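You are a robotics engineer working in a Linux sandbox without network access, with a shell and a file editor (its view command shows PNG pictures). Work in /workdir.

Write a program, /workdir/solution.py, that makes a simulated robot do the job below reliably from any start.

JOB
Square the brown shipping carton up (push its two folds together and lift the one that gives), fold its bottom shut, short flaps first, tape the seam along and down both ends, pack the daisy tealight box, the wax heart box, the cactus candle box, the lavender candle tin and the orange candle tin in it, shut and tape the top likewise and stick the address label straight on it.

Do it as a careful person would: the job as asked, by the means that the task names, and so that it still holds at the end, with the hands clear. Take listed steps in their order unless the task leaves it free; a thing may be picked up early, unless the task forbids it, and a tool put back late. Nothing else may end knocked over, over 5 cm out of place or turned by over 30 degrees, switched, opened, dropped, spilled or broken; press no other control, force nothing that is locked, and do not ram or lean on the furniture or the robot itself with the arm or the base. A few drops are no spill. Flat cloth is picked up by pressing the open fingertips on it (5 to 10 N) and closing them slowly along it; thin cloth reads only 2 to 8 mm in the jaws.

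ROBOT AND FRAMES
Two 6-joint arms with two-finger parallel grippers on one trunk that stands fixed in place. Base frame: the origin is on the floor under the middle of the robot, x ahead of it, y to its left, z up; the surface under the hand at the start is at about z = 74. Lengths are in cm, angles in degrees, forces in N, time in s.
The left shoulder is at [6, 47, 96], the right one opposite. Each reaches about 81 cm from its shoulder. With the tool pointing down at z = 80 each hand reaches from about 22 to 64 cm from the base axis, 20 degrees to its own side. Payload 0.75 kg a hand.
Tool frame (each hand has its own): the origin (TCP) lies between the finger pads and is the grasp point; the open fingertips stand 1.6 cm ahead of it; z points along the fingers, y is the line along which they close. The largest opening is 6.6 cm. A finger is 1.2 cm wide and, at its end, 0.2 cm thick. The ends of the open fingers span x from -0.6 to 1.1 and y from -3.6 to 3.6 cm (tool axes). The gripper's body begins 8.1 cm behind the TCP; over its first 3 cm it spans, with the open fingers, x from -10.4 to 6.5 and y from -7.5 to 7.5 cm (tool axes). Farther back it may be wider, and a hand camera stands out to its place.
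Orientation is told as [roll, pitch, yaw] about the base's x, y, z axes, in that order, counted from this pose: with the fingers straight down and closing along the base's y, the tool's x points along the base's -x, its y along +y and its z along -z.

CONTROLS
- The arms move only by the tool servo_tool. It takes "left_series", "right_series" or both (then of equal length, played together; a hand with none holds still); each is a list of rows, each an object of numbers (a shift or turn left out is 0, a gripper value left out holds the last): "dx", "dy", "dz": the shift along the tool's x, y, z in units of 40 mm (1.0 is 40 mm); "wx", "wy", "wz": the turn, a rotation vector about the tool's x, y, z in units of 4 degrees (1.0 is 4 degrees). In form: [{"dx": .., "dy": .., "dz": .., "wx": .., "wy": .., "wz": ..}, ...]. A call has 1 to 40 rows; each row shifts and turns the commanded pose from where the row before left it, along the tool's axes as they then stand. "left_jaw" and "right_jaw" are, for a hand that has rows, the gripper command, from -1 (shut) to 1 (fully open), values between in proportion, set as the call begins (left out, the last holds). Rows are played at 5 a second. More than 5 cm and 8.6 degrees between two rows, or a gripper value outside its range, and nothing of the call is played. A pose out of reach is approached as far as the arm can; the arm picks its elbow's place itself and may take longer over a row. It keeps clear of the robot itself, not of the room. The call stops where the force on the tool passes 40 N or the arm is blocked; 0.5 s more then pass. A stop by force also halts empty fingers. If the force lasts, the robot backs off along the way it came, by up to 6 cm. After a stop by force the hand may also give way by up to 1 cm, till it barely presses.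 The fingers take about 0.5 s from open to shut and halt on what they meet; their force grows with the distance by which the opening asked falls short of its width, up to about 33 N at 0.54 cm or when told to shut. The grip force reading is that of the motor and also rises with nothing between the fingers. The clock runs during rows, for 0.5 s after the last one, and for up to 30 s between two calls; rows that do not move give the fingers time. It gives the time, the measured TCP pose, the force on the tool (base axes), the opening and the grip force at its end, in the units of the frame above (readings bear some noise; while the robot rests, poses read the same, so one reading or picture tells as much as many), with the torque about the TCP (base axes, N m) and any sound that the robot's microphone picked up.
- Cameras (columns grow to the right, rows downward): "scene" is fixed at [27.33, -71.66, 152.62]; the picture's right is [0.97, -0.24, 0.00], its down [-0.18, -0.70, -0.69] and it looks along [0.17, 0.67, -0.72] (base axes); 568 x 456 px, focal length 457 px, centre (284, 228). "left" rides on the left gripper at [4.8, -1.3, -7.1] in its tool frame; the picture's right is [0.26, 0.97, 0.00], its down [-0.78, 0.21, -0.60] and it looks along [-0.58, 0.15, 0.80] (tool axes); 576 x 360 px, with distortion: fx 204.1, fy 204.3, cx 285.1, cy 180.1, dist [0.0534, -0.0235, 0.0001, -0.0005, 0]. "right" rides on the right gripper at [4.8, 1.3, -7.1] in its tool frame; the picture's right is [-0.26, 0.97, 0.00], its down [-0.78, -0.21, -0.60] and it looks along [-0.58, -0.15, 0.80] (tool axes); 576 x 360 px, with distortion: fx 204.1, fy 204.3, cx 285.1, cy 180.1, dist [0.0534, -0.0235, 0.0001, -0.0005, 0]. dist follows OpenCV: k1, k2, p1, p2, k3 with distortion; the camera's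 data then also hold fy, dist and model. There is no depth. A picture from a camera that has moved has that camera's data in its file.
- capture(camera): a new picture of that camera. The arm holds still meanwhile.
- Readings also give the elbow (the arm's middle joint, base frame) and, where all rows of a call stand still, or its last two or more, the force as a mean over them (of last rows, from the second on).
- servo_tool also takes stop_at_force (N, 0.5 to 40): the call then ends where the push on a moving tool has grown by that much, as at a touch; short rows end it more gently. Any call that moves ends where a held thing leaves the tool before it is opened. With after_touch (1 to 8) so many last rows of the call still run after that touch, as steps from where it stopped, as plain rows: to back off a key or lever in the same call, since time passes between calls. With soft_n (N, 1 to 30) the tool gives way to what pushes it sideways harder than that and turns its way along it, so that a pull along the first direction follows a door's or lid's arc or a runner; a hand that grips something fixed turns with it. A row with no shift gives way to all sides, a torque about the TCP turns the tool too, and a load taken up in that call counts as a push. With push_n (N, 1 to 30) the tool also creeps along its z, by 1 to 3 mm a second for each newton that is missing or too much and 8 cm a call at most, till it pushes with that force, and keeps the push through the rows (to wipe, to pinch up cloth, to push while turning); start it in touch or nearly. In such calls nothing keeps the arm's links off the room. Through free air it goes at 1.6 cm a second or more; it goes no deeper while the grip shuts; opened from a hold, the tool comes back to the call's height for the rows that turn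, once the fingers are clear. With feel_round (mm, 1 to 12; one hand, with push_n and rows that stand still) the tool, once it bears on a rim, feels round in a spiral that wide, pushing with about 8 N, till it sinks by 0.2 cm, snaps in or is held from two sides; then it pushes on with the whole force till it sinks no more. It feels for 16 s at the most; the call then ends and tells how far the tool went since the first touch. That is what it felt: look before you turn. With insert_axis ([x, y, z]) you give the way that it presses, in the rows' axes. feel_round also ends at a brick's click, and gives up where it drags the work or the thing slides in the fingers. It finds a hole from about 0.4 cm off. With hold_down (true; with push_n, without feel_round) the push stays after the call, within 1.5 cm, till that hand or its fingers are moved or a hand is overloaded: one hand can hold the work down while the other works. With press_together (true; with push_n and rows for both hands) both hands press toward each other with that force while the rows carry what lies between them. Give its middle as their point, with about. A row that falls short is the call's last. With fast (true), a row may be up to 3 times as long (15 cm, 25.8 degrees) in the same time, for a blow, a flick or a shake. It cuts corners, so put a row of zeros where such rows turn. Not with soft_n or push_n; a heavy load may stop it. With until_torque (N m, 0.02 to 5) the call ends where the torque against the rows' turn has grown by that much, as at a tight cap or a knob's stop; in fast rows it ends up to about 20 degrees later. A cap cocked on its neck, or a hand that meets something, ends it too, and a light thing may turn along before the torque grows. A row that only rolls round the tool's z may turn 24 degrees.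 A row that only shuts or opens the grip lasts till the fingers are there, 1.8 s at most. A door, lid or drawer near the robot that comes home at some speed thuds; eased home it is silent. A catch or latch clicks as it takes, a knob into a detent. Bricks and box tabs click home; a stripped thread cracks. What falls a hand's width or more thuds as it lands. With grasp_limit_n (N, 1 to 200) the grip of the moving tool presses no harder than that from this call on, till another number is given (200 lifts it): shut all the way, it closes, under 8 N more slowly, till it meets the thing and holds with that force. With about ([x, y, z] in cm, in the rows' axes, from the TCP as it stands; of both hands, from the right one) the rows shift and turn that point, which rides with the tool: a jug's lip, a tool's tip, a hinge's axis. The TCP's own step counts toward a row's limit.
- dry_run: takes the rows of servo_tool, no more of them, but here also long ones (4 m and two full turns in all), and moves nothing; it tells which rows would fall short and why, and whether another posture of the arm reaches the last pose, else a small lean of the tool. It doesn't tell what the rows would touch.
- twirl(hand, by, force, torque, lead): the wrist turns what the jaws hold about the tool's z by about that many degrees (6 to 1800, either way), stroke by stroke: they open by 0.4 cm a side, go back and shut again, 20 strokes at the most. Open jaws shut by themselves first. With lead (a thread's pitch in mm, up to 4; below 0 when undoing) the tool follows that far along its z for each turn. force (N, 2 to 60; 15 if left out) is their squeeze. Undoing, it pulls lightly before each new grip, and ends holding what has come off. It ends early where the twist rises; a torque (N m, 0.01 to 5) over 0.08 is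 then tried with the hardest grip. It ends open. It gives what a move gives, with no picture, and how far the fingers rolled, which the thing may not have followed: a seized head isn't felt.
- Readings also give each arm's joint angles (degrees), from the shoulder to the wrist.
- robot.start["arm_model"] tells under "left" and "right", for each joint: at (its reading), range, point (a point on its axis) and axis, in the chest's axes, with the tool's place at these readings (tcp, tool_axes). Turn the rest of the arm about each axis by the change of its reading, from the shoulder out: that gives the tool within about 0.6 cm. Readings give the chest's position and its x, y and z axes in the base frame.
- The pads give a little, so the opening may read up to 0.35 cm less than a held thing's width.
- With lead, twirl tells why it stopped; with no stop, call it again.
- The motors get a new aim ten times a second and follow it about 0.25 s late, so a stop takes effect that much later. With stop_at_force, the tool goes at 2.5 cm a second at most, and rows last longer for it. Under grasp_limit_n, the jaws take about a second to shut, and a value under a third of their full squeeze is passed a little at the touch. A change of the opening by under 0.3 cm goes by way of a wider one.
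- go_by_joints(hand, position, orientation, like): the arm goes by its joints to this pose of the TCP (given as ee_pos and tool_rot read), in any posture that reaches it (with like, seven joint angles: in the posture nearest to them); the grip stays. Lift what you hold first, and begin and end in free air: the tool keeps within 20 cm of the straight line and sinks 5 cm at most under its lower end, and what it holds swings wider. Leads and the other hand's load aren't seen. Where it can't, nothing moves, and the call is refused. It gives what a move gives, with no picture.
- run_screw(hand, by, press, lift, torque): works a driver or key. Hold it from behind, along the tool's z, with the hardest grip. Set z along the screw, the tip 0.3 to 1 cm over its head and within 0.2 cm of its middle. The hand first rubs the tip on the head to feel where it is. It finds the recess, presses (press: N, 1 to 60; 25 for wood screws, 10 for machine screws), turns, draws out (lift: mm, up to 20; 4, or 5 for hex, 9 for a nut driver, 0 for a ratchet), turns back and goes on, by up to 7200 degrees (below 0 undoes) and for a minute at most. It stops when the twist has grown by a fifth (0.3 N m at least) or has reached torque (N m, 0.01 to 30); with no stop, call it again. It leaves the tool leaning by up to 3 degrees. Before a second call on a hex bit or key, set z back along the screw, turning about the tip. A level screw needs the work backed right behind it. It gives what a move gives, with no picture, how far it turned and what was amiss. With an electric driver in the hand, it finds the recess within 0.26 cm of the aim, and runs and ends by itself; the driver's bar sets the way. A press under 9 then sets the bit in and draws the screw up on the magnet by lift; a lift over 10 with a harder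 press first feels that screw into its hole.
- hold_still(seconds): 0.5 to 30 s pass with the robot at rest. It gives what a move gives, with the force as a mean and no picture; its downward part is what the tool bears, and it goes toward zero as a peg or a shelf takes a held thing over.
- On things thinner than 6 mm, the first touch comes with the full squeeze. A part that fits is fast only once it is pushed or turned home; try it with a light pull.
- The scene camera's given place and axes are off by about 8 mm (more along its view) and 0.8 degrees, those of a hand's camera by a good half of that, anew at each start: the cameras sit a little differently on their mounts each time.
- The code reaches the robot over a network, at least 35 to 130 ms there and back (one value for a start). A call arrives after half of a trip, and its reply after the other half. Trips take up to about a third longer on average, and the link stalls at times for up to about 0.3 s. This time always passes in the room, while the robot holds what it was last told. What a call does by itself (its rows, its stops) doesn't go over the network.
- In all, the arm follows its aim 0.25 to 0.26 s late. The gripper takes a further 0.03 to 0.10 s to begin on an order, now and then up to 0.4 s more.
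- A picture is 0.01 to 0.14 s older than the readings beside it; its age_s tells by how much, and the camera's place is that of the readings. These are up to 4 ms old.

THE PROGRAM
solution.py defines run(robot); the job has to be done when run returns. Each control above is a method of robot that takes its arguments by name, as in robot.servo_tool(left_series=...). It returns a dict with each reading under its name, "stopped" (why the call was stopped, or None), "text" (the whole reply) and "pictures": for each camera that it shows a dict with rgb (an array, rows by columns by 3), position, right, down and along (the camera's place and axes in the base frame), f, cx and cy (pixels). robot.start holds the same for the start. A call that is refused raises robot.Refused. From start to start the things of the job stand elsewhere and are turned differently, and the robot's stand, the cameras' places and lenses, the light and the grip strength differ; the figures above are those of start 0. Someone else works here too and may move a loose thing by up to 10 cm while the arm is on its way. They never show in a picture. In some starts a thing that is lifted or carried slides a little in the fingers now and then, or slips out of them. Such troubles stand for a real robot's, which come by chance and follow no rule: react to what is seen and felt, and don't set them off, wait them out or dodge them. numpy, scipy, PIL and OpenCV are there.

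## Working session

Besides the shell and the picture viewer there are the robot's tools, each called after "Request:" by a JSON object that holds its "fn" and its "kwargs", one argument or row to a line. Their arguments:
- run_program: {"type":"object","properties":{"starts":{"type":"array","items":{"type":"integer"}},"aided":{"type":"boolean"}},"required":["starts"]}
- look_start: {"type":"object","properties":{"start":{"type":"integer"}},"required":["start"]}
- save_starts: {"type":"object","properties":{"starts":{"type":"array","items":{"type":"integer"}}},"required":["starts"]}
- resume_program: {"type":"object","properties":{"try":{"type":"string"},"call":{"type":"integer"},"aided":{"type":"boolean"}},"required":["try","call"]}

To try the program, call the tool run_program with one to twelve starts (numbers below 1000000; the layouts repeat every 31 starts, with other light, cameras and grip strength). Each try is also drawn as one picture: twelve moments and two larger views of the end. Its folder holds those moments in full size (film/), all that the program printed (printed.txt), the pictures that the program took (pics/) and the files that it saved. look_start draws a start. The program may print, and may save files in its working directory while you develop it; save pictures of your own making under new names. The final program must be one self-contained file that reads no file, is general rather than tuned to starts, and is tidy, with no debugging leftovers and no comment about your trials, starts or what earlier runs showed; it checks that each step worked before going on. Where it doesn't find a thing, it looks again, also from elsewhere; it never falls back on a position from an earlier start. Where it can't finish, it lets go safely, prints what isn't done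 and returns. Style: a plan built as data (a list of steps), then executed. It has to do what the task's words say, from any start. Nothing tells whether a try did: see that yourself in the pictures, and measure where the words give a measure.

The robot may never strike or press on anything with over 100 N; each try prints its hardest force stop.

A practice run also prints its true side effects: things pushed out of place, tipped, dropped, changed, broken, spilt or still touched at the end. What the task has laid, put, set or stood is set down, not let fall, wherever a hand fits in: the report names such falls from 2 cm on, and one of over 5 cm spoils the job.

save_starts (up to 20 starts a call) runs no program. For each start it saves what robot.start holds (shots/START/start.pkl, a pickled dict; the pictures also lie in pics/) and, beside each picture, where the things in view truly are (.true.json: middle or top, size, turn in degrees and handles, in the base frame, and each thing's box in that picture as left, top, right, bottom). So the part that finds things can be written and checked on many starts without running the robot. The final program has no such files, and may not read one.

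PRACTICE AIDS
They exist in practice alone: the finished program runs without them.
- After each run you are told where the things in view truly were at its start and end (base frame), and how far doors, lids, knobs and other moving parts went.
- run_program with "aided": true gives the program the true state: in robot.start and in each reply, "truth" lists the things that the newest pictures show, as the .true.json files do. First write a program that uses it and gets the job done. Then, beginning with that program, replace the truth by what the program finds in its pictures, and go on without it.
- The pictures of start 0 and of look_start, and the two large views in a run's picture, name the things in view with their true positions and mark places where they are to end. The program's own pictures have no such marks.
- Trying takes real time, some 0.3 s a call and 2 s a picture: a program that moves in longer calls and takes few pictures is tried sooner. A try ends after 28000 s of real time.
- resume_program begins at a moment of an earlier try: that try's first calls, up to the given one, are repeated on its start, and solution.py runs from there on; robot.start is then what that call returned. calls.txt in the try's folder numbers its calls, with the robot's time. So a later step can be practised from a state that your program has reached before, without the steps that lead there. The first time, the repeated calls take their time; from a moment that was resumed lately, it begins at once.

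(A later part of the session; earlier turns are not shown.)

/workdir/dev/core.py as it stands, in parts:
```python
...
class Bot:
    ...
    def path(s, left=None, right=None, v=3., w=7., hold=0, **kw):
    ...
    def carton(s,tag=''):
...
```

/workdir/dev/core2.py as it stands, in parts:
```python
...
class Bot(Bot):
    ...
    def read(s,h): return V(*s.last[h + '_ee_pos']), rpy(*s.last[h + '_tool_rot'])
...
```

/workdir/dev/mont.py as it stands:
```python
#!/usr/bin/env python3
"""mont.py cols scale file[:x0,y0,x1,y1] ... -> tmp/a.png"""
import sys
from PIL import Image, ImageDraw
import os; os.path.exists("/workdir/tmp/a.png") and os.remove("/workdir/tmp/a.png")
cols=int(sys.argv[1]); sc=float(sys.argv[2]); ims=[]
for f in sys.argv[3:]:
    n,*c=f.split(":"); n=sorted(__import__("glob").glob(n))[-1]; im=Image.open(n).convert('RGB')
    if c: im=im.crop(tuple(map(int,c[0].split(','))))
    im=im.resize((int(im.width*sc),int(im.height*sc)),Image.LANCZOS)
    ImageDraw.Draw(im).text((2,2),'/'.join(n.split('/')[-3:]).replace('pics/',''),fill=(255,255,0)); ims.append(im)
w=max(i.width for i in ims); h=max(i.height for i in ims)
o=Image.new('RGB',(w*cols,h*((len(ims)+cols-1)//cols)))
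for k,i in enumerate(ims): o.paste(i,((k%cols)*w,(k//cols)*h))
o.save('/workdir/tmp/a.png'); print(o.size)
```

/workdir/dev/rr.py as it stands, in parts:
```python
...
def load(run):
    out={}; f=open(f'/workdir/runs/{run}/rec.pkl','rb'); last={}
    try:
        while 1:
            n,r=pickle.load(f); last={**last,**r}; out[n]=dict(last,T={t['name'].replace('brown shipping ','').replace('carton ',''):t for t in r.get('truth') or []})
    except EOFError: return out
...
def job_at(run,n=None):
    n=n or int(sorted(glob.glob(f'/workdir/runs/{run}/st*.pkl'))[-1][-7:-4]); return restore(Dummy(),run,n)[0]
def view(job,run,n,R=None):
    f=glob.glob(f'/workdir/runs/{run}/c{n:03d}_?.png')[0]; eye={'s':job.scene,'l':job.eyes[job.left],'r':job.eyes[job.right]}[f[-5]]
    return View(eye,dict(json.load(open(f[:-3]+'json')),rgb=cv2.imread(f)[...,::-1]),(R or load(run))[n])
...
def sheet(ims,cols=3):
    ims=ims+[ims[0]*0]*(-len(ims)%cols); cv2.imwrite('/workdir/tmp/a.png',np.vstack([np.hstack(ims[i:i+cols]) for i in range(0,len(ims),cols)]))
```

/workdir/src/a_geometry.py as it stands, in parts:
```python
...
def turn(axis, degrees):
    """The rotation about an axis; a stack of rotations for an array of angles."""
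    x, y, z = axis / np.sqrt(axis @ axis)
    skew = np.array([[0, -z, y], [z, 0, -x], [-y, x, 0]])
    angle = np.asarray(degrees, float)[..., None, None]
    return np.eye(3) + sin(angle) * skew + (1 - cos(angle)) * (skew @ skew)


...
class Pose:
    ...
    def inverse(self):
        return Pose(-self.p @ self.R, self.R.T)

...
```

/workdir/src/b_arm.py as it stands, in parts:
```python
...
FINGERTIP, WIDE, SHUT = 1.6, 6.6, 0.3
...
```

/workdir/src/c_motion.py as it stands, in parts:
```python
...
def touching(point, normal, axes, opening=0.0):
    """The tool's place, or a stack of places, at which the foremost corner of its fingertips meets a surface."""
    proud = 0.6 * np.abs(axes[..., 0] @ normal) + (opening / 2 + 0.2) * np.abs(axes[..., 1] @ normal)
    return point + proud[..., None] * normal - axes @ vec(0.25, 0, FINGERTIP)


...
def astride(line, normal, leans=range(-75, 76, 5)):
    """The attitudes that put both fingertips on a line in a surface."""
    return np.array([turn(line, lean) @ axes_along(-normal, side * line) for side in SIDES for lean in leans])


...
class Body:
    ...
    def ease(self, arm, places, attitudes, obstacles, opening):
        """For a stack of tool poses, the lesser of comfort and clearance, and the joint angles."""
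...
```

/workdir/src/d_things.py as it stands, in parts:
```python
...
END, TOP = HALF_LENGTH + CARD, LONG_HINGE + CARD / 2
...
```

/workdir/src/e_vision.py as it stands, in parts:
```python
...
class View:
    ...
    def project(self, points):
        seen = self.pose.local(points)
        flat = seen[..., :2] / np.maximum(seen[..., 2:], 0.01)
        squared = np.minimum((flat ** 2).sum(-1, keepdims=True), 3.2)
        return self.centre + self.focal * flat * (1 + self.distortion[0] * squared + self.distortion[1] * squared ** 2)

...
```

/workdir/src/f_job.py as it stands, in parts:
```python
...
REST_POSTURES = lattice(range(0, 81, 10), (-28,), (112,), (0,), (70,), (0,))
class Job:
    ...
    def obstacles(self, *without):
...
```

```bash
cd /workdir; sed -n '1,/^TAPE_ENDS/p' src/h_tape.py
```

```text
# ---------------------------------------------------------------------------------------------------------------------
# Taping
# ---------------------------------------------------------------------------------------------------------------------

ROLLER, ROLLER_RADIUS = vec(23.55, -3.35, 0), 1.1
GUN_WEIGHT, GUN_MIDDLE = 2.8, vec(11.5, 1.5, 0)
GUN_BALLS = np.array([(x, 0, 0, 1.7) for x in (-4.5, -2, 0.5, 3, 5.5)]
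                     + [(13.2 + 3 * cos(angle), 2.55 + 3 * sin(angle), 0, 3.2) for angle in range(0, 360, 45)]
                     + [(x, y, 1.6 * side, 1.4) for side in SIDES for x, y in (ROLLER[:2], (21.5, -1.8), (19, -1.5))])
GUN_HANG = Pose((4.7, -0.1, -0.95), axes_along(vec(sin(51), 0, -cos(51)), -Y))  # sunk until its handle meets the hand
GRIP_STIFFNESS = 0.7  # N m per degree

GUN_CANT = 3.5  # sideways, so that the push on the roller keeps the handle against the hand
GUN_DRIFT = (-0.6, -1.45, -1.7)  # how far beside the seam the roller is aimed for that: first end, top, second end

# The tape's way. For each point: x and z on the carton, the way that the surface faces there, the gun's lean, and the
# forces that press the roller on and pull it along.
BEFORE_THE_FIRST_END = (-END - 2.5, 2.2, -90, -55)
ON_THE_FIRST_END = (-END, 0.7, -90, -58, 4, 0)
UP_THE_FIRST_END = [(-END, 2, -90, -60, 4, 2), (-END, 4.3, -90, -58, 4, 1.5), (-END, TOP + 1.2, -90, -50, 3, 2),
                    (-11.8, TOP + 0.3, 0, -36, 0, 2.5), (-11.6, TOP, 0, -22, 7, 2)]
ALONG_THE_SEAM = [(x, TOP, 0, -15, 9, 0.7) for x in (-8.6, -5.3, -2, 1.2, 4.4, 7.6, 10.6)]
ROUND_THE_SECOND_END = [(11.2, TOP, 0, 0, 6, 0.7), (11.6, TOP, 0, 30, 3, 0.7), (END + 0.3, TOP, 45, 44, 0, 1),
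                        (END + 0.4, 3.8, 90, 57, 0, 0), (END + 0.3, 2.6, 90, 66, 0, 0)]
ON_THE_SECOND_END = (END, 2.6, 90, 66, 5, 0)
DOWN_THE_SECOND_END = (END, 1.1, 90, 65, 6.5, 0.7)
CUTTING_LEANS = (-40, -48, -52, -56, -60)


def roller_at(carton, grip, x, z, facing, lean, push=0.0, pull=0.0):
    """The waypoint at which the gun's roller bears on the carton."""
    outward, onward = carton.R @ turn(Y, facing)[:, 2], carton.R @ turn(Y, facing)[:, 0]
    axes = carton.R @ turn(Y, lean) @ turn(X, -GUN_CANT) @ np.c_[-Z, -X, Y]
    gun = Pose(carton(x, np.interp(facing, (-90, 0, 90), GUN_DRIFT), z) + ROLLER_RADIUS * outward - axes @ ROLLER, axes)
    tool, force = gun @ grip, pull * onward - push * outward
    moment = np.cross(gun(ROLLER) - tool.p, force) / 100
    return Press(Pose(tool.p, turn(axes[:, 2], moment @ axes[:, 2] / GRIP_STIFFNESS) @ tool.R), force + GUN_WEIGHT * Z,
                 moment + np.cross(gun(GUN_MIDDLE) - tool.p, GUN_WEIGHT * Z) / 100)


def way_to_handle(gun, tilt, swing):
    """Tool poses from above the lying gun down to its handle. Going up, they tilt so that the gun stays about level."""
    return [gun.pose @ Pose((4.5, 0, height - 0.7), turn(Z, swing) @ turn(Y, -tilt - 1.7 * height) @ turn(X, 180))
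            for height in (10, 4, 0)]


def take_gun(job):
    body, right, gun = job.body, job.right, job.gun

    def merit(slant):
        places, attitudes = map(np.array, zip(*((pose.p, pose.R) for pose in way_to_handle(gun, *slant))))
        ease = body.ease(right, places, attitudes, job.obstacles(gun, TABLE_TOP), 5)[0]
        return min(ease.min(), 0.8) + min(slant[0] / 50, slant[0] / 15 - 0.4) - abs(slant[1]) / 25

    slant = max(lattice(range(-10, 36, 5), range(-15, 16, 5)), key=merit)
    log('   gun tilt', slant, round(merit(slant) - slant[0] / 50 + abs(slant[1]) / 25, 1))
    hover_over(job, right, gun, way_to_handle(gun, *slant)[0], 5)
    above, near, grasp = way = way_to_handle(gun, *slant)
    body.settle(right, near)
    job.confirm(gun, right)
    body.settle(right, grasp, 0.3)
    body.set_jaws(right, 0, 0.6)
    if not 1.7 < body.width(right) < 2.7:
        body.set_jaws(right, 5)
        raise Trouble("the hand has missed the tape gun's handle")
    job.held[right] = gun
    job.homes.setdefault(gun, way)
    right.load = np.c_[GUN_HANG.local(GUN_BALLS[:, :3]), GUN_BALLS[:, 3]]
    body.move(right, near, above)
    dbg(job, ('hang',), False)
    for limit in (14, 200):  # a light grip lets the gun sink until its handle rests against the hand
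        body.set_jaws(right, 0, 1, grasp_limit_n=limit)
        dbg(job, ('hang',), False)
    right.opening = body.width(right)
    body.anchor(right)


def gun_in_hand(job, views):
    """The tool's pose on the gun, if the pictures show it hanging as it should."""
    tool = job.body.tool(job.right)

    def grip(x):
        return GUN_HANG @ Pose(x[:3], from_rotvec(x[3:]))

    def model(x):
        return [(placed(blocks, tool @ grip(x).inverse()), paint) for blocks, paint in job.gun.parts]

    x, d, matched = refine([view.past(job.carton.blocks()) for view in views], model, (0.4, 0.1, 0.4, 1, 5, 1),
                           (1.5, 1, 0.6, 0.4))
    log('   in hand', x, d, round(matched, 2))
    return grip(x) if matched > 0.18 and abs(x[4]) < 8 else None


def bring_gun_up(job):
    """Bring the gun before the carton's first end; returns the tool's pose on it."""
    body, right = job.body, job.right
    body.travel(right, roller_at(job.carton.pose, GUN_HANG, *BEFORE_THE_FIRST_END).pose, job.obstacles())
    views = job.look(job.left, right)
    job.carton = find_carton(views, job.carton) or job.carton
    if grip := gun_in_hand(job, views):
        return grip
    raise Trouble("the tape gun sits askew in the hand")


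class Strip:
    """A strip of tape that is being laid. Tape that comes off the roll is heard to rip, about every 2.6 cm."""

    def __init__(self, job, grip):
        self.job, self.grip, self.point, self.harder = job, grip, BEFORE_THE_FIRST_END, 0.0

    def roll(self, *points):
        """Tells whether tape has come off the roll on the way."""
        body, right, roller = self.job.body, self.job.right, self.grip.local(ROLLER)
        self.point = points[-1]
        body.move(right, *(roller_at(self.job.carton.pose, self.grip, *place, push + self.harder * (push > 3), pull)
                           for *place, push, pull in points), speed=3, turn_rate=15)
        dbg(self.job, ('tape', self.grip, (*self.point, self.harder)), False)
        if "snap" in body.heard and self.point != DOWN_THE_SECOND_END:
            raise Trouble("the tape has parted")
        if np.linalg.norm(body.tool(right)(roller) - right.pose(roller)) > 3.2:
            raise Trouble("the tape gun has not followed the carton")
        return "rip" in body.heard

    def land(self, point):
        for self.harder in (0, 1.3, 2.6, 4):
            if self.roll(point):
                return True
        return False

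    def run(self, points):
        silent = 0
        for point in points:
            silent = 0 if self.roll(point) else silent + 1
            self.harder = min(self.harder + 1.5 * silent, 3)
            if silent == 3:
                raise Trouble("the tape does not take on the seam")

    def cut(self):
        """Tip the gun back until its blade parts the tape."""
        body, (x, z, facing, *_) = self.job.body, self.point
        for push, lean in itertools.product((4.5, 7), CUTTING_LEANS):
            if "snap" in body.heard:
                return
            point = (x, z, facing, facing + lean, push + self.harder / 2, 1)
            body.move(self.job.right, roller_at(self.job.carton.pose, self.grip, *point), speed=3, turn_rate=15)
            dbg(self.job, ('tape', self.grip, point), False)
        raise Trouble("the blade does not cut the tape")

    def finish(self):
        """Cut the tape, wherever the gun is, and lift the gun clear of the carton."""
        body, (x, z, facing, *_) = self.job.body, self.point
        if body.width(self.job.right) < 1:
            return
        if facing >= 0:
            self.cut()
        out = x + 2 * sin(facing)
        way = [(out, z + 0.5 + 2 * cos(facing), facing, max(facing - 52, -55)), (out, 9, facing, 20 * sin(facing))]
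        body.move(self.job.right, *(roller_at(self.job.carton.pose, self.grip, *point) for point in way))
        body.anchor(self.job.right)


def hold_beside_seam(job):
    """Shift the left hand out of the gun's way, to hold the carton down beside the seam."""
    body, left, pose = job.body, job.left, job.carton.pose
    gun_lane = Block(pose @ Pose((10, 6, 30)), (40, 10, 24))
    spot = pose(4, -6.3, TOP)
    ease, q = body.ease(left, touching(spot + 1.5 * Z, Z, ATTITUDES), ATTITUDES, job.obstacles() + [gun_lane], SHUT)
    axes = ATTITUDES[(np.minimum(ease, 1) - np.abs(q - left.q).max(1) / 150).argmax()]
    log('   beside', ease.max().round(1), angle_between(axes, left.pose.R).round())
    body.move(left, left.pose.shifted(2.5 * Z))
    body.anchor(left)
    body.set_jaws(left, SHUT)
    body.settle(left, touch(spot + 1.5 * Z, Z, axes).pose, 0.4)
    body.move(left, touch(spot, Z, axes), touch(spot, Z, axes, 13), speed=2)


def tape_seam(job):
    """One strip of tape: up the first end, along the seam, down the second end, and cut."""
    take_gun(job)
    strip = Strip(job, bring_gun_up(job))
    try:
        job.body.settle(job.right, roller_at(job.carton.pose, strip.grip, -END - 1.5, *ON_THE_FIRST_END[1:4]).pose, 0.3)
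        dbg(job, ('tape', strip.grip, 'ready'))
        if not strip.land(ON_THE_FIRST_END):
            raise Trouble("the tape does not take on the end wall")
        strip.roll(*UP_THE_FIRST_END)
        strip.harder = 0
        strip.run(ALONG_THE_SEAM[:3])
        hold_beside_seam(job)
        strip.run(ALONG_THE_SEAM[3:])
        strip.roll(*ROUND_THE_SECOND_END)
        strip.land(ON_THE_SECOND_END)
        strip.roll(DOWN_THE_SECOND_END)
        dbg(job, 'far wall')
    finally:
        strip.finish()
        job.body.move(job.left, job.left.pose.shifted(8 * Z))
        job.body.anchor(job.left)


def put_back(job, arm):
    """Set what a hand holds down where it was picked up."""
    way = job.homes[job.held[arm]]
    job.body.travel(arm, way[0], job.obstacles())
    job.body.move(arm, *way[1:], speed=4)
    release(job, arm, *way[-2::-1])


def return_gun(job):
    """Lay the gun down where it lay at first, also if it has been lost on the way."""
    for _ in range(3):
        if job.right in job.held:
            put_back(job, job.right)
        job.find(job.gun, job.look(job.right))
        if np.linalg.norm(way_to_handle(job.gun, 0, 0)[-1].p - job.homes[job.gun][-1].p) < 3:
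            return
        take_gun(job)
    raise Trouble("the tape gun does not stay in its place")


TAPE_ENDS = [(lattice((side * END,), (0,), (3.8, 3, 2.2, 1.4)), side * X) for side in SIDES]  # points and normal
```

```bash
cd /workdir; f(){ sed 's/\. / /g; s/\.\]/]/g; s/  */ /g; s/\[ /[/g' | cut -c1-150; }; for s in 41 46 49; do echo "## $s"; awk '/next 8:/{f=1} f{print} /TROUBLE/{if(f)exit}' runs/080_start$s/log.txt | grep -v "find \|carton " | f; done; echo "## 46 second"; awk '/mark 206/{f=1} f{print} /TROUBLE/{if(f)exit}' runs/080_start46/log.txt | grep -v "find \|carton " | f
```

```text
## 41
== mark 156 t=350.9 cpu=23 next 8: tape the bottom
 gun tilt [35 5] 0.8
#165 hang [-0.6 0.1 -0.9] [0 -1 -0] 32.8
#166 hang [-0.6 0.1 -0.8] [-0 -2 0] 13.2
#167 hang [-0.5 0.2 -0.9] [-0 -1 0] 32.5
 in hand [-0.22 -0.04 -0.28 0.1 -0.71 -0.32] [0.12 0.08 0.26 0.91 1.48 0.8 ] 0.84
#175 tape ready est [-15.1 -0.8 1.1] -58 true [-14.8 -0.9 0.7] -57 rips 0 d=[-0.1 -0.4 0 ] dyaw=1
#176 tape [-12.4 0.7 -90 -58 4 0 0 ] est [-13.4 -0.5 1.2] -58 true [-13.3 -0.3 0.5] -57 rips 1 
#177 tape [-11.6 5.2 0 -22 7 2 0 ] est [-12.7 -0.7 4.7] -20 true [-13.3 -0.6 3.9] -18 rips 1 
#178 tape [-8.6 5.2 0 -15 9 0.7 0 ] est [-11.4 -0.2 4.1] -11 true [-13.2 -0.3 3.1] -4 rips 1 
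#179 tape [-8.6 5.2 0 -40 4.5 1 ] est [-11.1 -1 4.1] -35 true [-13.4 -0.7 1.7] -26 rips 0 
#180 tape [-8.6 5.2 0 -48 4.5 1 ] est [-11.2 -1.2 4 ] -43 true [-13.4 -0.6 1.1] -32 rips 1 
#181 tape [-8.6 5.2 0 -52 4.5 1 ] est [-11.2 -1.2 3.9] -46 true [-13.4 -0.1 0.6] -36 rips 0 
#182 tape [-8.6 5.2 0 -56 4.5 1 ] est [-11.2 -1.3 3.7] -50 true [-13.3 0.2 0.1] -39 rips 0 
#183 tape [-8.6 5.2 0 -60 4.5 1 ] est [-11.2 -1.3 3.7] -54 true [-13.4 0.5 -0.4] -41 rips 0 d=[0.5 -0.1 0 ] dyaw=-0
#184 tape [-8.6 5.2 0 -40 7 1 ] est [-10.1 -0.9 4 ] -36 true [-13.2 0.4 0.9] -24 rips 0 
#185 tape [-8.6 5.2 0 -48 7 1 ] est [-10.5 -0.8 3.5] -43 true [-13.2 1 0.2] -31 rips 0 
#186 tape [-8.6 5.2 0 -52 7 1 ] est [-10.7 -1 3.2] -46 true [-13.2 1.2 -0.3] -34 rips 0 
#187 tape [-8.6 5.2 0 -56 7 1 ] est [-10.7 -1.1 3.1] -50 true [-13.3 1.3 -0.6] -37 rips 0 
#188 tape [-8.6 5.2 0 -60 7 1 ] est [-10.7 -1.2 2.9] -53 true [-13.2 1.9 -1.2] -40 rips 0 
#189 !!TROUBLE the blade does not cut the tape tape_seam/finish/cut d=[0.5 -0.1 0 ] dyaw=-0 tilt 90 lW 88 B:91,94,90,85 T:?,?,?,-2
## 46
== mark 130 t=301.1 cpu=19 next 8: tape the bottom
 gun tilt [35 0] 0.8
#138 hang [0 -0.4 -0 ] [1 -2 -0] 21.8
#139 hang [-0 -0.3 -0 ] [1 -2 -1] 13.2
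#140 hang [-0 -0.4 -0.1] [1 -2 -0] 21.6
 in hand [-0.21 -0.04 -0.2 -0.18 -1.42 0.01] [0.1 0.07 0.14 0.88 1.46 0.86] 0.59
#147 tape ready est [-15 -0.5 0.6] -58 true [-15 0 0.7] -58 rips 0 d=[0.1 0.2 0 ] dyaw=0
#148 tape [-12.4 0.7 -90 -58 4 0 0 ] est [-13.5 -0.7 1.6] -58 true [-13.6 0.3 1.2] -57 rips 1 
#149 tape [-11.6 5.2 0 -22 7 2 0 ] est [-12.1 -0.6 5.4] -22 true [-13.6 0.3 4.3] -16 rips 1 
#150 tape [-8.6 5.2 0 -15 9 0.7 0 ] est [-11.6 -0.2 4.6] -11 true [-13.5 0.6 3.7] -5 rips 1 
#151 tape [-8.6 5.2 0 -40 4.5 1 ] est [-11 -0.8 4.9] -35 true [-13.7 0.3 2.4] -25 rips 0 
#152 tape [-8.6 5.2 0 -48 4.5 1 ] est [-10.8 -1 4.8] -43 true [-13.7 1 1.5] -31 rips 0 
#153 tape [-8.6 5.2 0 -52 4.5 1 ] est [-10.8 -1.1 4.8] -47 true [-13.8 1.2 1.1] -34 rips 0 
#154 tape [-8.6 5.2 0 -56 4.5 1 ] est [-10.8 -1.1 4.6] -51 true [-13.7 1.6 0.5] -37 rips 0 
#155 tape [-8.6 5.2 0 -60 4.5 1 ] est [-11 -1.1 4.5] -55 true [-13.8 1.8 0.1] -40 rips 0 
#156 tape [-8.6 5.2 0 -40 7 1 ] est [-10 -0.8 4.5] -36 true [-13.6 1.5 1.4] -24 rips 0 
#157 tape [-8.6 5.2 0 -48 7 1 ] est [-10.4 -0.8 4.3] -43 true [-13.5 1.9 0.9] -31 rips 0 
#158 tape [-8.6 5.2 0 -52 7 1 ] est [-10.7 -0.8 4.1] -47 true [-13.6 2.2 0.5] -34 rips 0 
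#159 tape [-8.6 5.2 0 -56 7 1 ] est [-10.8 -0.9 3.9] -50 true [-13.6 2 -0.1] -37 rips 0 
#160 tape [-8.6 5.2 0 -60 7 1 ] est [-10.9 -1.1 3.7] -54 true [-13.6 2.1 -0.4] -40 rips 0 
#161 !!TROUBLE the blade does not cut the tape tape_seam/finish/cut d=[0.1 0.3 0 ] dyaw=0 tilt 90 lW 88 rW 88 B:91,?,90,85 T:0,?,?,-3
## 49
== mark 115 t=273.2 cpu=18 next 8: tape the bottom
 gun tilt [10 0] 0.8
#123 hang [-0.5 -0.3 -0.2] [0 -5 -0] 32.7
#124 hang [-0.5 -0.3 -0.2] [1 -4 -0] 13.1
#125 hang [-0.6 -0.3 -0.2] [0 -4 0] 32.2
 in hand [-0.22 -0 -0.12 -0.07 -1.41 0.13] [0.26 0.09 0.24 0.96 2.51 0.95] 0.5
#132 tape ready est [-15 -0.7 0.7] -58 true [-14.5 1.3 0.5] -59 rips 0 d=[0 0.7 0 ] dyaw=2
#133 tape [-12.4 0.7 -90 -58 4 0 0 ] est [-13.6 -0.7 1.7] -58 true [-13.5 1.3 0.9] -56 rips 1 
#134 tape [-11.6 5.2 0 -22 7 2 0 ] est [-11.7 -1.3 6.9] -22 true [-12.5 2 6 ] -19 rips 0 
#135 tape [-8.6 5.2 0 -15 9 0.7 0 ] est [-11.1 -1 6.9] -11 true [-12.5 2 6.1] -7 rips 0 
#136 tape [-5.3 5.2 0 -15 9 0.7 1.5] est [-9.8 -1.1 7.1] -7 true [-12.4 2.2 6.1] 1 rips 0 
#137 tape [-5.3 5.2 0 -40 5.2 1 ] est [-9 -3.2 8.8] -35 true [-12.2 1.8 6.1] -24 rips 0 
#138 tape [-5.3 5.2 0 -48 5.2 1 ] est [-5.9 -1.4 5.9] -46 true [-8.8 9.3 6.8] -42 rips 0 SNAP d=[1.6 2.1 0 ] dyaw=-3
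## 46 second
== mark 206 t=448.7 cpu=29 next 8: tape the bottom
 gun tilt [35 0] 0.8
#213 hang [-0 -0.3 -0 ] [1 -2 -1] 22.1
#214 hang [-0 -0.4 0 ] [1 -2 -0] 13.8
#215 hang [0 -0.3 0 ] [1 -2 -0] 21.4
 in hand [-0.31 -0.05 -0.13 -0.27 -1.82 0.08] [0.1 0.07 0.15 0.88 1.3 0.85] 0.62
#223 tape ready est [-15.1 -0.6 1.1] -58 true [-15 -0.2 1.4] -59 rips 0 
#224 tape [-12.4 0.7 -90 -58 4 0 0 ] est [-13.4 -0.5 1.2] -59 true [-13.6 0.4 0.7] -57 rips 1 
#225 tape [-11.6 5.2 0 -22 7 2 0 ] est [-12.2 -0.6 5 ] -21 true [-13.6 0.3 4.1] -17 rips 1 
#226 tape [-8.6 5.2 0 -15 9 0.7 0 ] est [-11 -0.1 4.3] -11 true [-13.8 0.7 3.2] -3 rips 1 
#227 tape [-5.3 5.2 0 -15 9 0.7 0 ] est [-8.6 -0.1 4.1] -10 true [-13.8 2.4 2.9] 5 rips 0 
#228 tape [-5.3 5.2 0 -40 4.5 1 ] est [-7.9 -0.8 4.3] -34 true [-13.5 1.5 0.1] -16 rips 0 
#229 tape [-5.3 5.2 0 -48 4.5 1 ] est [-7.8 -0.8 4.1] -42 true [-13.2 2.4 -1.1] -22 rips 0 d=[0.5 0.5 0 ] dyaw=-1
#230 tape [-5.3 5.2 0 -52 4.5 1 ] est [-7.6 -1 4.2] -46 true [-12.7 3 -1.4] -26 rips 0 d=[0.9 0.8 0 ] dyaw=-2
#231 tape [-5.3 5.2 0 -56 4.5 1 ] est [-7.7 -1.1 4.1] -50 true [-12.6 3.6 -1.8] -29 rips 0 
#232 tape [-5.3 5.2 0 -60 4.5 1 ] est [-7.6 -1.2 4.2] -54 true [-12.6 4.6 -2.5] -31 rips 0 
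#233 tape [-5.3 5.2 0 -40 7 1 ] est [-7.1 -0.5 4 ] -36 true [-12.6 5.1 0.1] -17 rips 0 SNAP 
```

```bash
cd /workdir; for r in 078 079 080; do echo "# $r"; grep -h "straddle" runs/$r*/log.txt | sed 's/\. / /g; s/\.\]/]/g; s/  */ /g; s/\[ /[/g; s/tilt.*B:/B:/' | paste - - | cut -c1-150; done; python3 dev/mont.py 2 1.4 runs/080_start41/c175_s.png runs/080_start46/c147_s.png runs/080_start49/c132_s.png runs/080_start46/c146_r.png
```

```text
# 078
 straddle 1.0 1.5 48.0	#150 straddled d=[-0.2 0.1 0 ] dyaw=0 B:93,92,90,90 T:?,?,3,-3 lag [-0.2 -0.1 0.2] [0 0 0]
 straddle 0.7 1.3 45.0	#576 straddled d=[-0.2 -0.1 -0 ] dyaw=1 B:90,?,90,90 T:90,90,90,90 lag [0.1 0.1 -0 ] [0 0 0]
 straddle 0.7 1.3 50.0	#649 straddled d=[-0.2 0.2 -0 ] dyaw=0 B:?,?,?,? T:90,90,90,90 lag [0 0.1 0.1] [0 0 0]
 straddle 0.9 1.5 48.0	#153 straddled d=[0.1 0.3 0 ] dyaw=-1 B:91,91,90,90 T:?,?,4,-4 lag [-0.2 -0.4 0.1] [0 0 0]
 straddle 0.7 1.3 35.0	#559 straddled d=[-0.2 -0.2 -0 ] dyaw=-1 B:90,?,?,? T:90,90,90,90 lag [0.1 0.1 0.1] [0 0 0]
 straddle 0.9 1.5 48.0	#212 straddled d=[0 -0.1 0 ] dyaw=-0 B:94,92,90,90 T:?,?,4,-2 lag [-0.2 0.1 0.1] [0 0 0]
 straddle 0.7 1.3 35.0	#610 straddled d=[0 -0.6 -0 ] dyaw=0 B:90,?,?,? T:90,90,90,90 lag [-0.1 -0.2 0.1] [0 0 0]
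 straddle 0.9 1.5 48.0	#116 straddled d=[-0.2 0 0 ] dyaw=1 B:94,91,90,90 T:0,?,3,-2 lag [-0.1 -0.2 0.1] [0 0 0]
 straddle 0.9 1.5 48.0	#163 straddled d=[0.3 0.2 0 ] dyaw=-1 B:94,91,90,90 T:0,?,4,-3 lag [-0.1 -0.1 0.1] [0 0 0]
 straddle 0.7 1.3 35.0	#546 straddled d=[-0.2 -0.5 -0 ] dyaw=1 B:90,?,?,? T:90,90,90,90 lag [0.2 -0 -0 ] [0 0 0]
 straddle 0.7 1.3 50.0	#606 straddled d=[-0.3 -0.2 -0 ] dyaw=-0 B:?,?,?,? T:90,90,90,90 lag [0.5 0.3 0 ] [0 0 0]
 straddle 0.7 1.3 67.0	#665 straddled d=[-0.3 -0.2 -0 ] dyaw=0 B:?,?,?,? T:90,?,90,90 lag [0.6 0.2 -0 ] [0 0 0]
 straddle 1.0 1.5 50.0	#146 straddled d=[0.1 0.9 0 ] dyaw=-0 B:93,93,90,90 T:?,?,3,-1 lag [0.3 0.3 0.1] [0 0 0]
 straddle 0.7 1.3 45.0	#556 straddled d=[0.2 0.7 -0 ] dyaw=1 B:90,90,?,90 T:90,90,90,90 lag [0 -0 -0] [0 0 0]
 straddle 0.8 1.5 48.0	#132 straddled d=[0.1 -0.4 0 ] dyaw=-0 B:92,93,90,90 T:0,?,5,? lag [-0.1 -0.2 0 ] [0 0 0]
 straddle 0.8 1.5 48.0	#131 straddled d=[0.2 0.1 0 ] dyaw=-1 B:92,93,90,90 T:0,?,?,-3 lag [-0 -0.1 0.1] [0 0 0]
 straddle 0.7 1.3 50.0	#534 straddled d=[0.1 -0.4 -0 ] dyaw=1 B:90,?,?,? T:91,?,90,90 lag [0.9 0.3 0.1] [0 0 0]
# 079
 straddle 0.9 0.7 49.0	#132 straddled d=[0 -0.1 0 ] dyaw=-1 B:95,94,90,90 T:?,?,5,-2 lag [-0.1 -0.1 0.2] [0 0 0]
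 straddle 0.6 0.5 34.0	#572 straddled d=[-0.1 -0.4 -0 ] dyaw=1 B:90,?,?,? T:90,90,90,90 lag [0 0 0] [0 0 0]
 straddle 1.0 0.7 64.0	#118 straddled d=[-0.3 0.1 0 ] dyaw=-0 B:95,93,90,90 T:0,?,5,-3 lag [0.5 0.1 0 ] [0 0 0]
 straddle 0.6 0.5 35.0	#510 straddled d=[-0.3 -0.3 -0 ] dyaw=0 B:90,?,?,? T:90,90,90,90 lag [0.2 -0.1 0 ] [0 0 0]
 straddle 0.9 0.7 63.0	#163 straddled d=[-0 0 0] dyaw=0 B:91,91,90,90 T:0,?,7,-5 lag [0.4 0.1 -0.1] [0 0 0]
 straddle 0.5 0.7 63.0	#140 straddled d=[0.2 -0.7 0 ] dyaw=1 B:92,91,90,90 T:0,?,6,? lag [0.4 -0.1 0.1] [0 0 0]
 straddle 1.0 0.7 48.0	#134 straddled d=[-0.2 -0.4 0 ] dyaw=0 B:92,94,90,90 T:0,?,4,-4 lag [-0.1 -0.2 0.2] [0 0 0]
 straddle 0.6 0.5 35.0	#574 straddled d=[0 -0.5 -0 ] dyaw=1 B:?,?,?,? T:90,90,90,90 lag [0.1 -0 0.1] [0 0 0]
 straddle 0.9 0.7 63.0	#130 straddled d=[0.2 0.1 0 ] dyaw=0 B:92,94,90,90 T:0,?,6,-4 lag [0.3 -0 0.1] [0 0 0]
 straddle 0.0 0.8 63.0	#131 straddled d=[0.2 1 0 ] dyaw=-1 B:91,?,90,90 T:0,?,9,-2 lag [0 -0.1 -0.1] [0 0 0]
 straddle 0.1 0.8 63.0	#121 straddled d=[0.6 1 -0 ] dyaw=0 B:?,91,90,90 T:0,?,10,-7 lag [0.2 0.1 0 ] [0 0 0]
 straddle 0.6 0.5 49.0	#545 straddled d=[0.2 0 -0 ] dyaw=0 B:90,?,?,? T:90,90,90,90 lag [0.3 0 0 ] [0 0 0]
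# 080
 straddle 0.4 121.0	#158 straddled d=[0.3 0.4 0 ] dyaw=1 B:94,90,89,85 T:0,?,4,-3 lag [-0.2 -0 0.3] [0 0 0]
 straddle 0.4 120.0	#566 straddled d=[0.3 -0.1 -0 ] dyaw=0 B:?,?,?,90 T:90,90,86,90 lag [0.4 0.4 0.1] [0 0 0]
 straddle 0.4 120.0	#156 straddled d=[0.1 0.1 0 ] dyaw=0 B:91,94,90,85 T:0,?,?,-2 lag [0.2 0.1 0.3] [0 0 0]
 straddle 0.4 120.0	#231 straddled d=[0.5 -0 0 ] dyaw=-0 B:91,94,90,85 T:0,?,?,-2 lag [-0 -0 0.5] [0 0 0]
 straddle 0.4 121.0	#129 straddled d=[0.1 0.5 0 ] dyaw=-0 B:95,94,89,85 T:0,?,4,-2 lag [0 -0 0.3] [0 0 0]
 straddle 0.4 120.0	#592 straddled d=[-0.2 0.1 -0 ] dyaw=-0 B:?,?,?,? T:90,90,86,90 lag [0.3 0.1 0.2] [0 0 0]
 straddle 0.4 122.0	#130 straddled d=[0.6 1 0 ] dyaw=-1 B:91,?,90,85 T:0,?,4,-3 lag [0.2 0.1 0.3] [0 0 0]
 straddle 0.4 121.0	#206 straddled d=[0.2 0.6 0 ] dyaw=0 B:91,?,90,85 T:0,?,3,-2 lag [0 -0 0.2] [0 0 0]
 straddle 0.4 121.0	#295 straddled d=[0 0.7 0 ] dyaw=0 B:91,?,89,85 T:0,?,4,-2 lag [-0.1 -0.1 0.4] [0 0 0]
 straddle 0.4 121.0	#708 straddled d=[-0 0.4 -0 ] dyaw=-0 B:?,?,?,? T:90,90,85,90 lag [0.4 0.2 0.2] [0 0 0]
 straddle 0.4 122.0	#162 straddled d=[-0.4 1.5 0 ] dyaw=-0 B:91,92,89,85 T:0,?,4,-2 lag [-0 -0.1 0.2] [0 0 0]
 straddle 0.4 121.0	#581 straddled d=[-0.6 0.9 -0 ] dyaw=-0 B:?,?,?,? T:90,90,86,90 lag [0.4 0.3 0.1] [0 0 0]
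 straddle 0.4 121.0	#115 straddled d=[0.5 0.7 0 ] dyaw=0 B:90,?,90,85 T:0,?,3,-2 lag [0.1 0 0.5] [0 0 0]
 straddle 0.4 121.0	#196 straddled d=[0.1 0.6 0 ] dyaw=-0 B:90,?,89,85 T:0,?,3,-1 lag [0 0.1 0.5] [0 0 0]
 straddle 0.4 121.0	#599 straddled d=[-0.1 0.5 -0 ] dyaw=0 B:?,?,?,90 T:90,90,86,90 lag [0.2 0 0.3] [0 0 0]
 straddle 0.4 122.0	#131 straddled d=[0.2 0.3 0 ] dyaw=0 B:91,91,90,85 T:0,?,?,-1 lag [0 -0.1 0.4] [0 0 0]
 straddle 0.4 120.0	#562 straddled d=[-0.4 -0.3 -0 ] dyaw=-0 B:?,?,?,90 T:90,90,86,90 lag [0.2 0.1 0.3] [0 0 0]
 straddle 0.4 121.0	#178 straddled d=[0.4 1.2 0 ] dyaw=0 B:91,93,89,85 T:0,?,4,-2 lag [-0.1 0.1 0.3] [0 0 0]Traceback (most recent call last):
  File "/workdir/dev/mont.py", line 8, in <module>
    n,*c=f.split(":"); n=sorted(__import__("glob").glob(n))[-1]; im=Image.open(n).convert('RGB')
                         ~~~~~~~~~~~~~~~~~~~~~~~~~~~~~~~~~~^^^^
IndexError: list index out of range
```

View /workdir/tmp/a.png

```text
The path /workdir/tmp/a.png does not exist. Please provide a valid path.
```

```bash
cd /workdir; cat > tmp/sp.py <<'E'
exec(open('/workdir/dev/rr.py').read())
log=lambda *a:0
for run,n in (('078_start34',150),('078_start34',576),('078_start35',559),('079_start37',118),('079_start37',510),('079_start47',545),('080_start41',156),('080_start46',130)):
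    job=job_at(run,n); P=job.carton.pose; l=job.left; T=P.inverse()@l.pose
    print(run,'y',T.R[:,1],'z',T.R[:,2],'q',l.q.round(),'tips',T(0.25,3.5,1.6),T(0.25,-3.5,1.6))
job.right.q=REST_POSTURES[0]
for slant in range(-40,41,10):
    o=astride(P.R @ turn(Z, slant)[:, 1], Z); e,q=job.body.ease(l, touching(P(7.5,0,TOP) + 1.5 * Z, Z, o), o, job.obstacles(), WIDE)
    print(slant,[(i//31,i%31*5-75,round(float(e[i]),1)) for i in range(62) if e[i]>0.3])
E
python3 tmp/sp.py
```

```text
078_start34 y [-0.64 -0.77 -0.  ] z [-0.59  0.49 -0.64] q [ 55.  36.  72.  46.  36. -64.] tips [ 5.25 -2.68  5.68] [9.75 2.68 5.68]
078_start34 y [0.64 0.77 0.  ] z [-0.66  0.56 -0.5 ] q [53. 44. 82. 91. 32. 68.] tips [9.75 2.68 5.74] [ 5.25 -2.68  5.74]
078_start35 y [-0.64 -0.77  0.  ] z [-0.59  0.49 -0.64] q [ 54.  44.  74.  59.  33. -81.] tips [ 5.25 -2.68  5.68] [9.75 2.68 5.68]
079_start37 y [-0.64 -0.77 -0.  ] z [-0.54  0.45 -0.71] q [ 56.  37.  68.  36.  41. -54.] tips [ 5.25 -2.68  5.65] [9.75 2.68 5.65]
079_start37 y [-0.64 -0.77 -0.  ] z [-0.59  0.49 -0.64] q [ 55.  43.  76.  60.  32. -81.] tips [ 5.25 -2.68  5.68] [9.75 2.68 5.68]
079_start47 y [-0.64 -0.77 -0.  ] z [-0.59  0.49 -0.64] q [ 55.  43.  76.  60.  31. -80.] tips [ 5.25 -2.68  5.68] [9.75 2.68 5.68]
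080_start41 y [ 0.64  0.77 -0.  ] z [-0.74  0.62 -0.26] q [ 52.  39.  86. 108.  41.  54.] tips [9.75 2.68 5.8 ] [ 5.25 -2.68  5.8 ]
080_start46 y [0.64 0.77 0.  ] z [-0.74  0.62 -0.26] q [ 53.  38.  87. 113.  38.  51.] tips [9.75 2.68 5.8 ] [ 5.25 -2.68  5.8 ]
-40 [(0, 30, 0.7), (0, 35, 1.7), (0, 40, 1.7), (0, 45, 1.7), (0, 50, 1.7), (0, 55, 1.7), (0, 60, 1.7), (0, 65, 1.6), (0, 70, 1.6), (0, 75, 1.1), (1, 30, 0.4), (1, 35, 1.5), (1, 40, 1.7), (1, 45, 1.7), (1, 50, 1.7), (1, 55, 1.7), (1, 60, 1.7), (1, 65, 1.6), (1, 70, 1.6), (1, 75, 1.6)]
-30 [(0, 30, 0.7), (0, 35, 1.1), (0, 40, 1.6), (0, 45, 1.7), (0, 50, 1.7), (0, 55, 1.5), (0, 60, 1.1), (0, 65, 1.1), (0, 70, 1.6), (0, 75, 1.2), (1, 30, 0.9), (1, 35, 1.7), (1, 40, 1.7), (1, 45, 1.7), (1, 50, 1.7), (1, 55, 1.6), (1, 60, 1.1), (1, 65, 1.1), (1, 70, 1.5), (1, 75, 1.6)]
-20 [(0, 55, 0.4), (1, 30, 1.1), (1, 35, 1.7), (1, 40, 1.7), (1, 45, 1.7), (1, 50, 1.5), (1, 55, 0.5)]
-10 [(0, 50, 0.4), (0, 55, 0.4), (1, 30, 1.1), (1, 35, 1.7), (1, 40, 1.7), (1, 45, 1.7), (1, 50, 1.6), (1, 55, 0.5)]
0 [(0, 30, 0.7), (0, 35, 1.1), (0, 40, 1.7), (0, 45, 1.7), (0, 50, 1.7), (0, 55, 1.5), (0, 60, 1.1), (0, 65, 1.2), (0, 70, 1.6), (0, 75, 1.6), (1, 30, 0.8), (1, 35, 1.7), (1, 40, 1.7), (1, 45, 1.7), (1, 50, 1.7), (1, 55, 1.6), (1, 60, 1.2), (1, 65, 1.2), (1, 70, 1.6), (1, 75, 1.6)]
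10 [(0, 30, 0.6), (0, 35, 1.7), (0, 40, 1.7), (0, 45, 1.7), (0, 50, 1.7), (0, 55, 1.7), (0, 60, 1.7), (0, 65, 1.6), (0, 70, 1.6), (0, 75, 1.6), (1, 30, 0.3), (1, 35, 1.5), (1, 40, 1.7), (1, 45, 1.7), (1, 50, 1.7), (1, 55, 1.7), (1, 60, 1.7), (1, 65, 1.6), (1, 70, 1.6), (1, 75, 1.6)]
20 [(0, 35, 0.9), (0, 40, 1.7), (0, 45, 1.7), (0, 50, 1.7), (0, 55, 1.7), (0, 60, 1.7), (0, 65, 1.6), (0, 70, 1.6), (0, 75, 1.6), (1, 35, 0.6), (1, 40, 1.6), (1, 45, 1.7), (1, 50, 1.7), (1, 55, 1.7), (1, 60, 1.7), (1, 65, 1.6), (1, 70, 1.6), (1, 75, 1.6)]
30 [(0, 40, 0.6), (0, 45, 1.3), (0, 50, 1.7), (0, 55, 1.7), (0, 60, 1.7), (0, 65, 1.6), (0, 70, 1.6), (0, 75, 1.2), (1, 40, 0.3), (1, 45, 1.1), (1, 50, 1.7), (1, 55, 1.7), (1, 60, 1.7), (1, 65, 1.6), (1, 70, 1.6), (1, 75, 1.6)]
40 [(0, 55, 0.7), (0, 60, 1.1), (0, 65, 1.5), (0, 70, 1.6), (0, 75, 1.1), (1, 55, 0.6), (1, 60, 1.0), (1, 65, 1.4), (1, 70, 1.4), (1, 75, 0.9)]
```

```bash
cd /workdir; f(){ sed 's/\. / /g; s/\.\]/]/g; s/  */ /g; s/\[ /[/g' | cut -c1-150; }; for r in runs/079_start{36,37,44,47} runs/080_start{38,45,46,48,49,50}; do echo "# $r"; awk '/next 21:/{f=1} f{print} /next 22/{if(f)exit}' $r/log.txt | grep "hang\|tape \[ *1[02]\.[46]" | tail -n +3 | f; done
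```

```text
# runs/079_start36
#584 hang [-0.6 -0.1 -0.5] [-0 -4 0] 32.5
#603 tape [10.6 5.2 0 -15 9 0.7 0 ] est [10 -1.5 6.7] -14 true [10.4 0.1 6.4] -15 rips 1 
#605 tape [12.6 2.6 90 66 0 0 0 ] est [13.5 -2.3 3.3] 66 true [13.5 0.2 2.4] 65 rips 0 
#606 tape [12.4 2.6 90 66 5 0 0 ] est [12.7 -1.9 3.3] 67 true [13.4 1.5 1.9] 64 rips 1 
#607 tape [12.4 1.1 90 65 6.5 0.7 0 ] est [12.1 -1.9 1.9] 67 true [13.5 2.4 0.1] 61 rips 0 
#609 tape [12.4 1.1 90 50 4.5 1 ] est [11.6 -1.9 1.8] 52 true [13.7 2.8 0.3] 46 rips 0 
#610 tape [12.4 1.1 90 42 4.5 1 ] est [11.8 -1.8 1.8] 44 true [14.1 2.7 0.6] 37 rips 0 SNAP 
# runs/079_start37
#523 hang [0 -0.1 -0.4] [1 -1 -1] 32.4
#544 tape [10.6 5.2 0 -15 9 0.7 0 ] est [10.1 -0.8 6.3] -14 true [10.2 -0.3 6.4] -15 rips 1 
#546 tape [12.6 2.6 90 66 0 0 0 ] est [13.6 -2 3.2] 66 true [13.4 -0.9 2.7] 65 rips 0 
#547 tape [12.4 2.6 90 66 5 0 0 ] est [13 -1.6 3.3] 67 true [13.3 -1 2.2] 63 rips 1 
#548 tape [12.4 1.1 90 65 6.5 0.7 0 ] est [12.6 -1.5 1.8] 66 true [13.3 -0.9 0.3] 61 rips 1 
#550 tape [12.4 1.1 90 50 4.5 1 ] est [12.1 -1.5 1.9] 52 true [13.5 -0.9 0.5] 45 rips 2 SNAP 
# runs/079_start44
#587 hang [-0.7 -0.1 -0.5] [1 -4 -0] 32.6
#606 tape [10.6 5.2 0 -15 9 0.7 0 ] est [9.9 -0.9 6.3] -14 true [10.1 0.6 6.4] -15 rips 1 
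#608 tape [12.6 2.6 90 66 0 0 0 ] est [13.5 -2.1 3.3] 66 true [13.6 -0.2 2.9] 65 rips 0 
#609 tape [12.4 2.6 90 66 5 0 0 ] est [12.4 -1.7 3.4] 68 true [13.7 1.7 1.8] 62 rips 1 
#610 tape [12.4 1.1 90 65 6.5 0.7 0 ] est [11.9 -1.6 1.8] 67 true [13.8 2.7 -0.1] 59 rips 0 
#612 tape [12.4 1.1 90 50 4.5 1 ] est [11.5 -1.7 2.1] 52 true [13.9 2.7 0.8] 45 rips 0 
#613 tape [12.4 1.1 90 42 4.5 1 ] est [11.7 -1.7 1.9] 44 true [14.4 2.6 1 ] 36 rips 0 SNAP 
# runs/079_start47
#555 hang [-0.3 0.2 -0.5] [0 -0 -0] 31.7
#575 tape [10.6 5.2 0 -15 9 0.7 0 ] est [10 -1.2 6.6] -14 true [11 0.1 6.5] -15 rips 1 
#577 tape [12.6 2.6 90 66 0 0 0 ] est [13.4 -2 3.2] 66 true [13.8 -0.3 2.4] 65 rips 0 
#578 tape [12.4 2.6 90 66 5 0 0 ] est [12.7 -1.8 3.1] 68 true [13.8 -0.1 1.5] 63 rips 1 
#579 tape [12.4 1.1 90 65 6.5 0.7 0 ] est [12.4 -1.7 1.8] 67 true [13.8 -0.2 -0.3] 60 rips 2 SNAP 
# runs/080_start38
#577 hang [-0.2 -0 -0.5] [-0 -2 0] 32.8
#599 tape [10.6 5.2 0 -15 9 0.7 0 ] est [9.8 -1.1 6.5] -14 true [10.2 -0.6 6.5] -15 rips 1 
#601 tape [12.6 2.6 90 66 0 0 0 ] est [13.7 -2 3.3] 66 true [13.6 -0.9 2.8] 65 rips 1 
#602 tape [12.4 2.6 90 66 5 0 0 ] est [12.9 -1.5 3.1] 67 true [13.7 -0.4 1.5] 62 rips 1 
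#603 tape [12.4 1.1 90 65 6.5 0.7 0 ] est [12.4 -1.7 1.9] 66 true [13.7 -0.6 -0.1] 59 rips 1 
#605 tape [12.4 1.1 90 50 4.5 1 ] est [12 -1.5 2 ] 51 true [13.8 -0.4 0.3] 44 rips 2 SNAP 
# runs/080_start45
#603 hang [-0.5 -0.2 -0.3] [1 -3 -1] 27.9
#624 tape [10.6 5.2 0 -15 9 0.7 0 ] est [10.1 -1 6.3] -13 true [10.4 0.1 6.4] -16 rips 1 
#626 tape [12.6 2.6 90 66 0 0 0 ] est [13.6 -2 3.2] 66 true [13.7 -1.1 2.6] 63 rips 0 
#627 tape [12.4 2.6 90 66 5 0 0 ] est [12.7 -1.5 3.6] 68 true [13.1 -0.9 2.5] 63 rips 1 
#628 tape [12.4 1.1 90 65 6.5 0.7 0 ] est [11.9 -1.7 2 ] 67 true [13.3 -0 -0.1] 59 rips 1 
#630 tape [12.4 1.1 90 50 4.5 1 ] est [11.5 -1.6 2 ] 53 true [13.3 0.2 0.4] 44 rips 0 
#631 tape [12.4 1.1 90 42 4.5 1 ] est [11.7 -1.5 1.9] 45 true [13.8 0.2 0.6] 36 rips 0 
#632 tape [12.4 1.1 90 38 4.5 1 ] est [11.8 -1.6 1.9] 41 true [13.9 0.1 0.7] 32 rips 0 
#633 tape [12.4 1.1 90 34 4.5 1 ] est [11.9 -1.5 1.9] 37 true [14.1 0.3 0.8] 28 rips 0 SNAP 
# runs/080_start46
#719 hang [-0 -0.4 0 ] [1 -2 -1] 22.3
#740 tape [10.6 5.2 0 -15 9 0.7 0 ] est [9.9 -1.1 6.2] -13 true [10.7 0.6 6.6] -17 rips 1 
#742 tape [12.6 2.6 90 66 0 0 0 ] est [13.1 -2.1 2.9] 67 true [13.5 0.1 2 ] 63 rips 0 
#743 tape [12.4 2.6 90 66 5 0 0 ] est [11.9 -1.8 3.5] 68 true [13.8 1.6 0.9] 58 rips 1 
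#744 tape [12.4 1.1 90 65 6.5 0.7 0 ] est [11.5 -2 1.7] 68 true [13.8 1.9 -1 ] 57 rips 0 
#746 tape [12.4 1.1 90 50 4.5 1 ] est [11.1 -1.9 1.7] 53 true [14.2 2.1 -0.4] 41 rips 0 
#747 tape [12.4 1.1 90 42 4.5 1 ] est [11.2 -1.8 1.7] 45 true [14.5 2.3 0 ] 34 rips 0 
#748 tape [12.4 1.1 90 38 4.5 1 ] est [11.2 -1.7 1.6] 41 true [14.5 2.3 0.2] 30 rips 0 
#749 tape [12.4 1.1 90 34 4.5 1 ] est [11.3 -1.7 1.6] 37 true [14.8 2.2 0.4] 26 rips 0 SNAP 
# runs/080_start48
#590 hang [0.1 -0.9 0.1] [1 -2 -0] 31.4
#611 tape [10.6 5.2 0 -15 9 0.7 0 ] est [10.2 -1.3 6.3] -13 true [10.3 0.8 6.6] -16 rips 1 
#613 tape [12.6 2.6 90 66 0 0 0 ] est [13.4 -2.3 3 ] 67 true [13 0 2.7] 66 rips 0 
#614 tape [12.4 2.6 90 66 5 0 0 ] est [12.9 -1.9 3.2] 68 true [13.1 0.4 1.9] 64 rips 1 
#615 tape [12.4 1.1 90 65 6.5 0.7 0 ] est [12.4 -1.9 1.6] 67 true [13.1 0.4 -0.2] 61 rips 2 SNAP 
# runs/080_start49
#610 hang [-0.5 -0.3 -0.1] [-0 -5 -1] 32.5
#630 tape [10.6 5.2 0 -15 9 0.7 0 ] est [9.9 -1.3 6.6] -14 true [10.7 1.3 6.5] -16 rips 1 
#632 tape [12.6 2.6 90 66 0 0 0 ] est [13.5 -2.2 3.2] 66 true [13.7 1.2 2.3] 63 rips 0 
#633 tape [12.4 2.6 90 66 5 0 0 ] est [12.1 -1.9 3.1] 68 true [13.9 3.7 1.1] 60 rips 1 
#634 tape [12.4 1.1 90 65 6.5 0.7 0 ] est [11.7 -1.9 1.9] 67 true [14 4.1 -0.3] 58 rips 0 
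#636 tape [12.4 1.1 90 50 4.5 1 ] est [11.3 -1.9 2.1] 52 true [14.2 4.4 0.5] 43 rips 0 
#637 tape [12.4 1.1 90 42 4.5 1 ] est [11.6 -1.7 2 ] 44 true [14.6 4.5 1 ] 35 rips 0 
#638 tape [12.4 1.1 90 38 4.5 1 ] est [11.6 -1.8 2 ] 40 true [14.7 4.6 1.1] 31 rips 0 SNAP 
# runs/080_start50
#572 hang [-0.4 -0.1 -0.8] [1 -1 -1] 23.7
#592 tape [10.6 5.2 0 -15 9 0.7 0 ] est [10.1 -1.1 6.4] -14 true [10.7 -0.5 6.4] -17 rips 1 
#594 tape [12.6 2.6 90 66 0 0 0 ] est [13.4 -2.2 3.1] 66 true [13.6 -1.9 2.1] 63 rips 0 
#595 tape [12.4 2.6 90 66 5 0 0 ] est [12.3 -1.9 3.6] 68 true [13.1 -1.5 1.7] 61 rips 1 
#596 tape [12.4 1.1 90 65 6.5 0.7 0 ] est [12.2 -1.8 1.7] 67 true [13.2 -1.4 -0.2] 60 rips 2 SNAP 
```

```bash
cd /workdir; cat > dev/ends.py <<'E'
"""ends.py runprefix... : rectified end walls and top at the top's tape check (1 cm grid ticks)"""
exec(open('/workdir/dev/rr.py').read())
import re
ims=[]
for pre in sys.argv[1:]:
  for d in sorted(glob.glob(f'/workdir/runs/{pre}*')):
    run=os.path.basename(d); m=re.findall(r'mark (\d+) .* next 24',open(d+'/log.txt').read())
    if not m: continue
    n=int(m[-1]); job=job_at(run,n); R=load(run); P=job.carton.pose; row=[]
    for k,side in((n,-1),(n-1,1)):
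        v=view(job,run,k,R); im=cv2.imread(glob.glob(f'{d}/c{k:03d}_?.png')[0]); S=14
        zz,yy=np.mgrid[6.2:-6:-1/S,-6:6:1/S]
        px=v.project(P(np.stack([zz*0+side*END,yy,zz],-1).reshape(-1,3))).reshape(*zz.shape,2).astype('f4')
        o=cv2.remap(im,px[...,0],px[...,1],1); o=np.uint8(np.clip(o*(150/np.median(o[...,2])),0,255))
        for i in range(11): cv2.line(o,(0,S+i*S),(10 if i%5 else 25,S+i*S),(255,255,255))
        row.append(o)
    o=np.hstack(row); cv2.putText(o,run,(100,12),0,.45,(0,255,255)); ims.append(o)
sheet(ims,4)
E
python3 dev/ends.py 078 079 080
```

```text
(no output)
```

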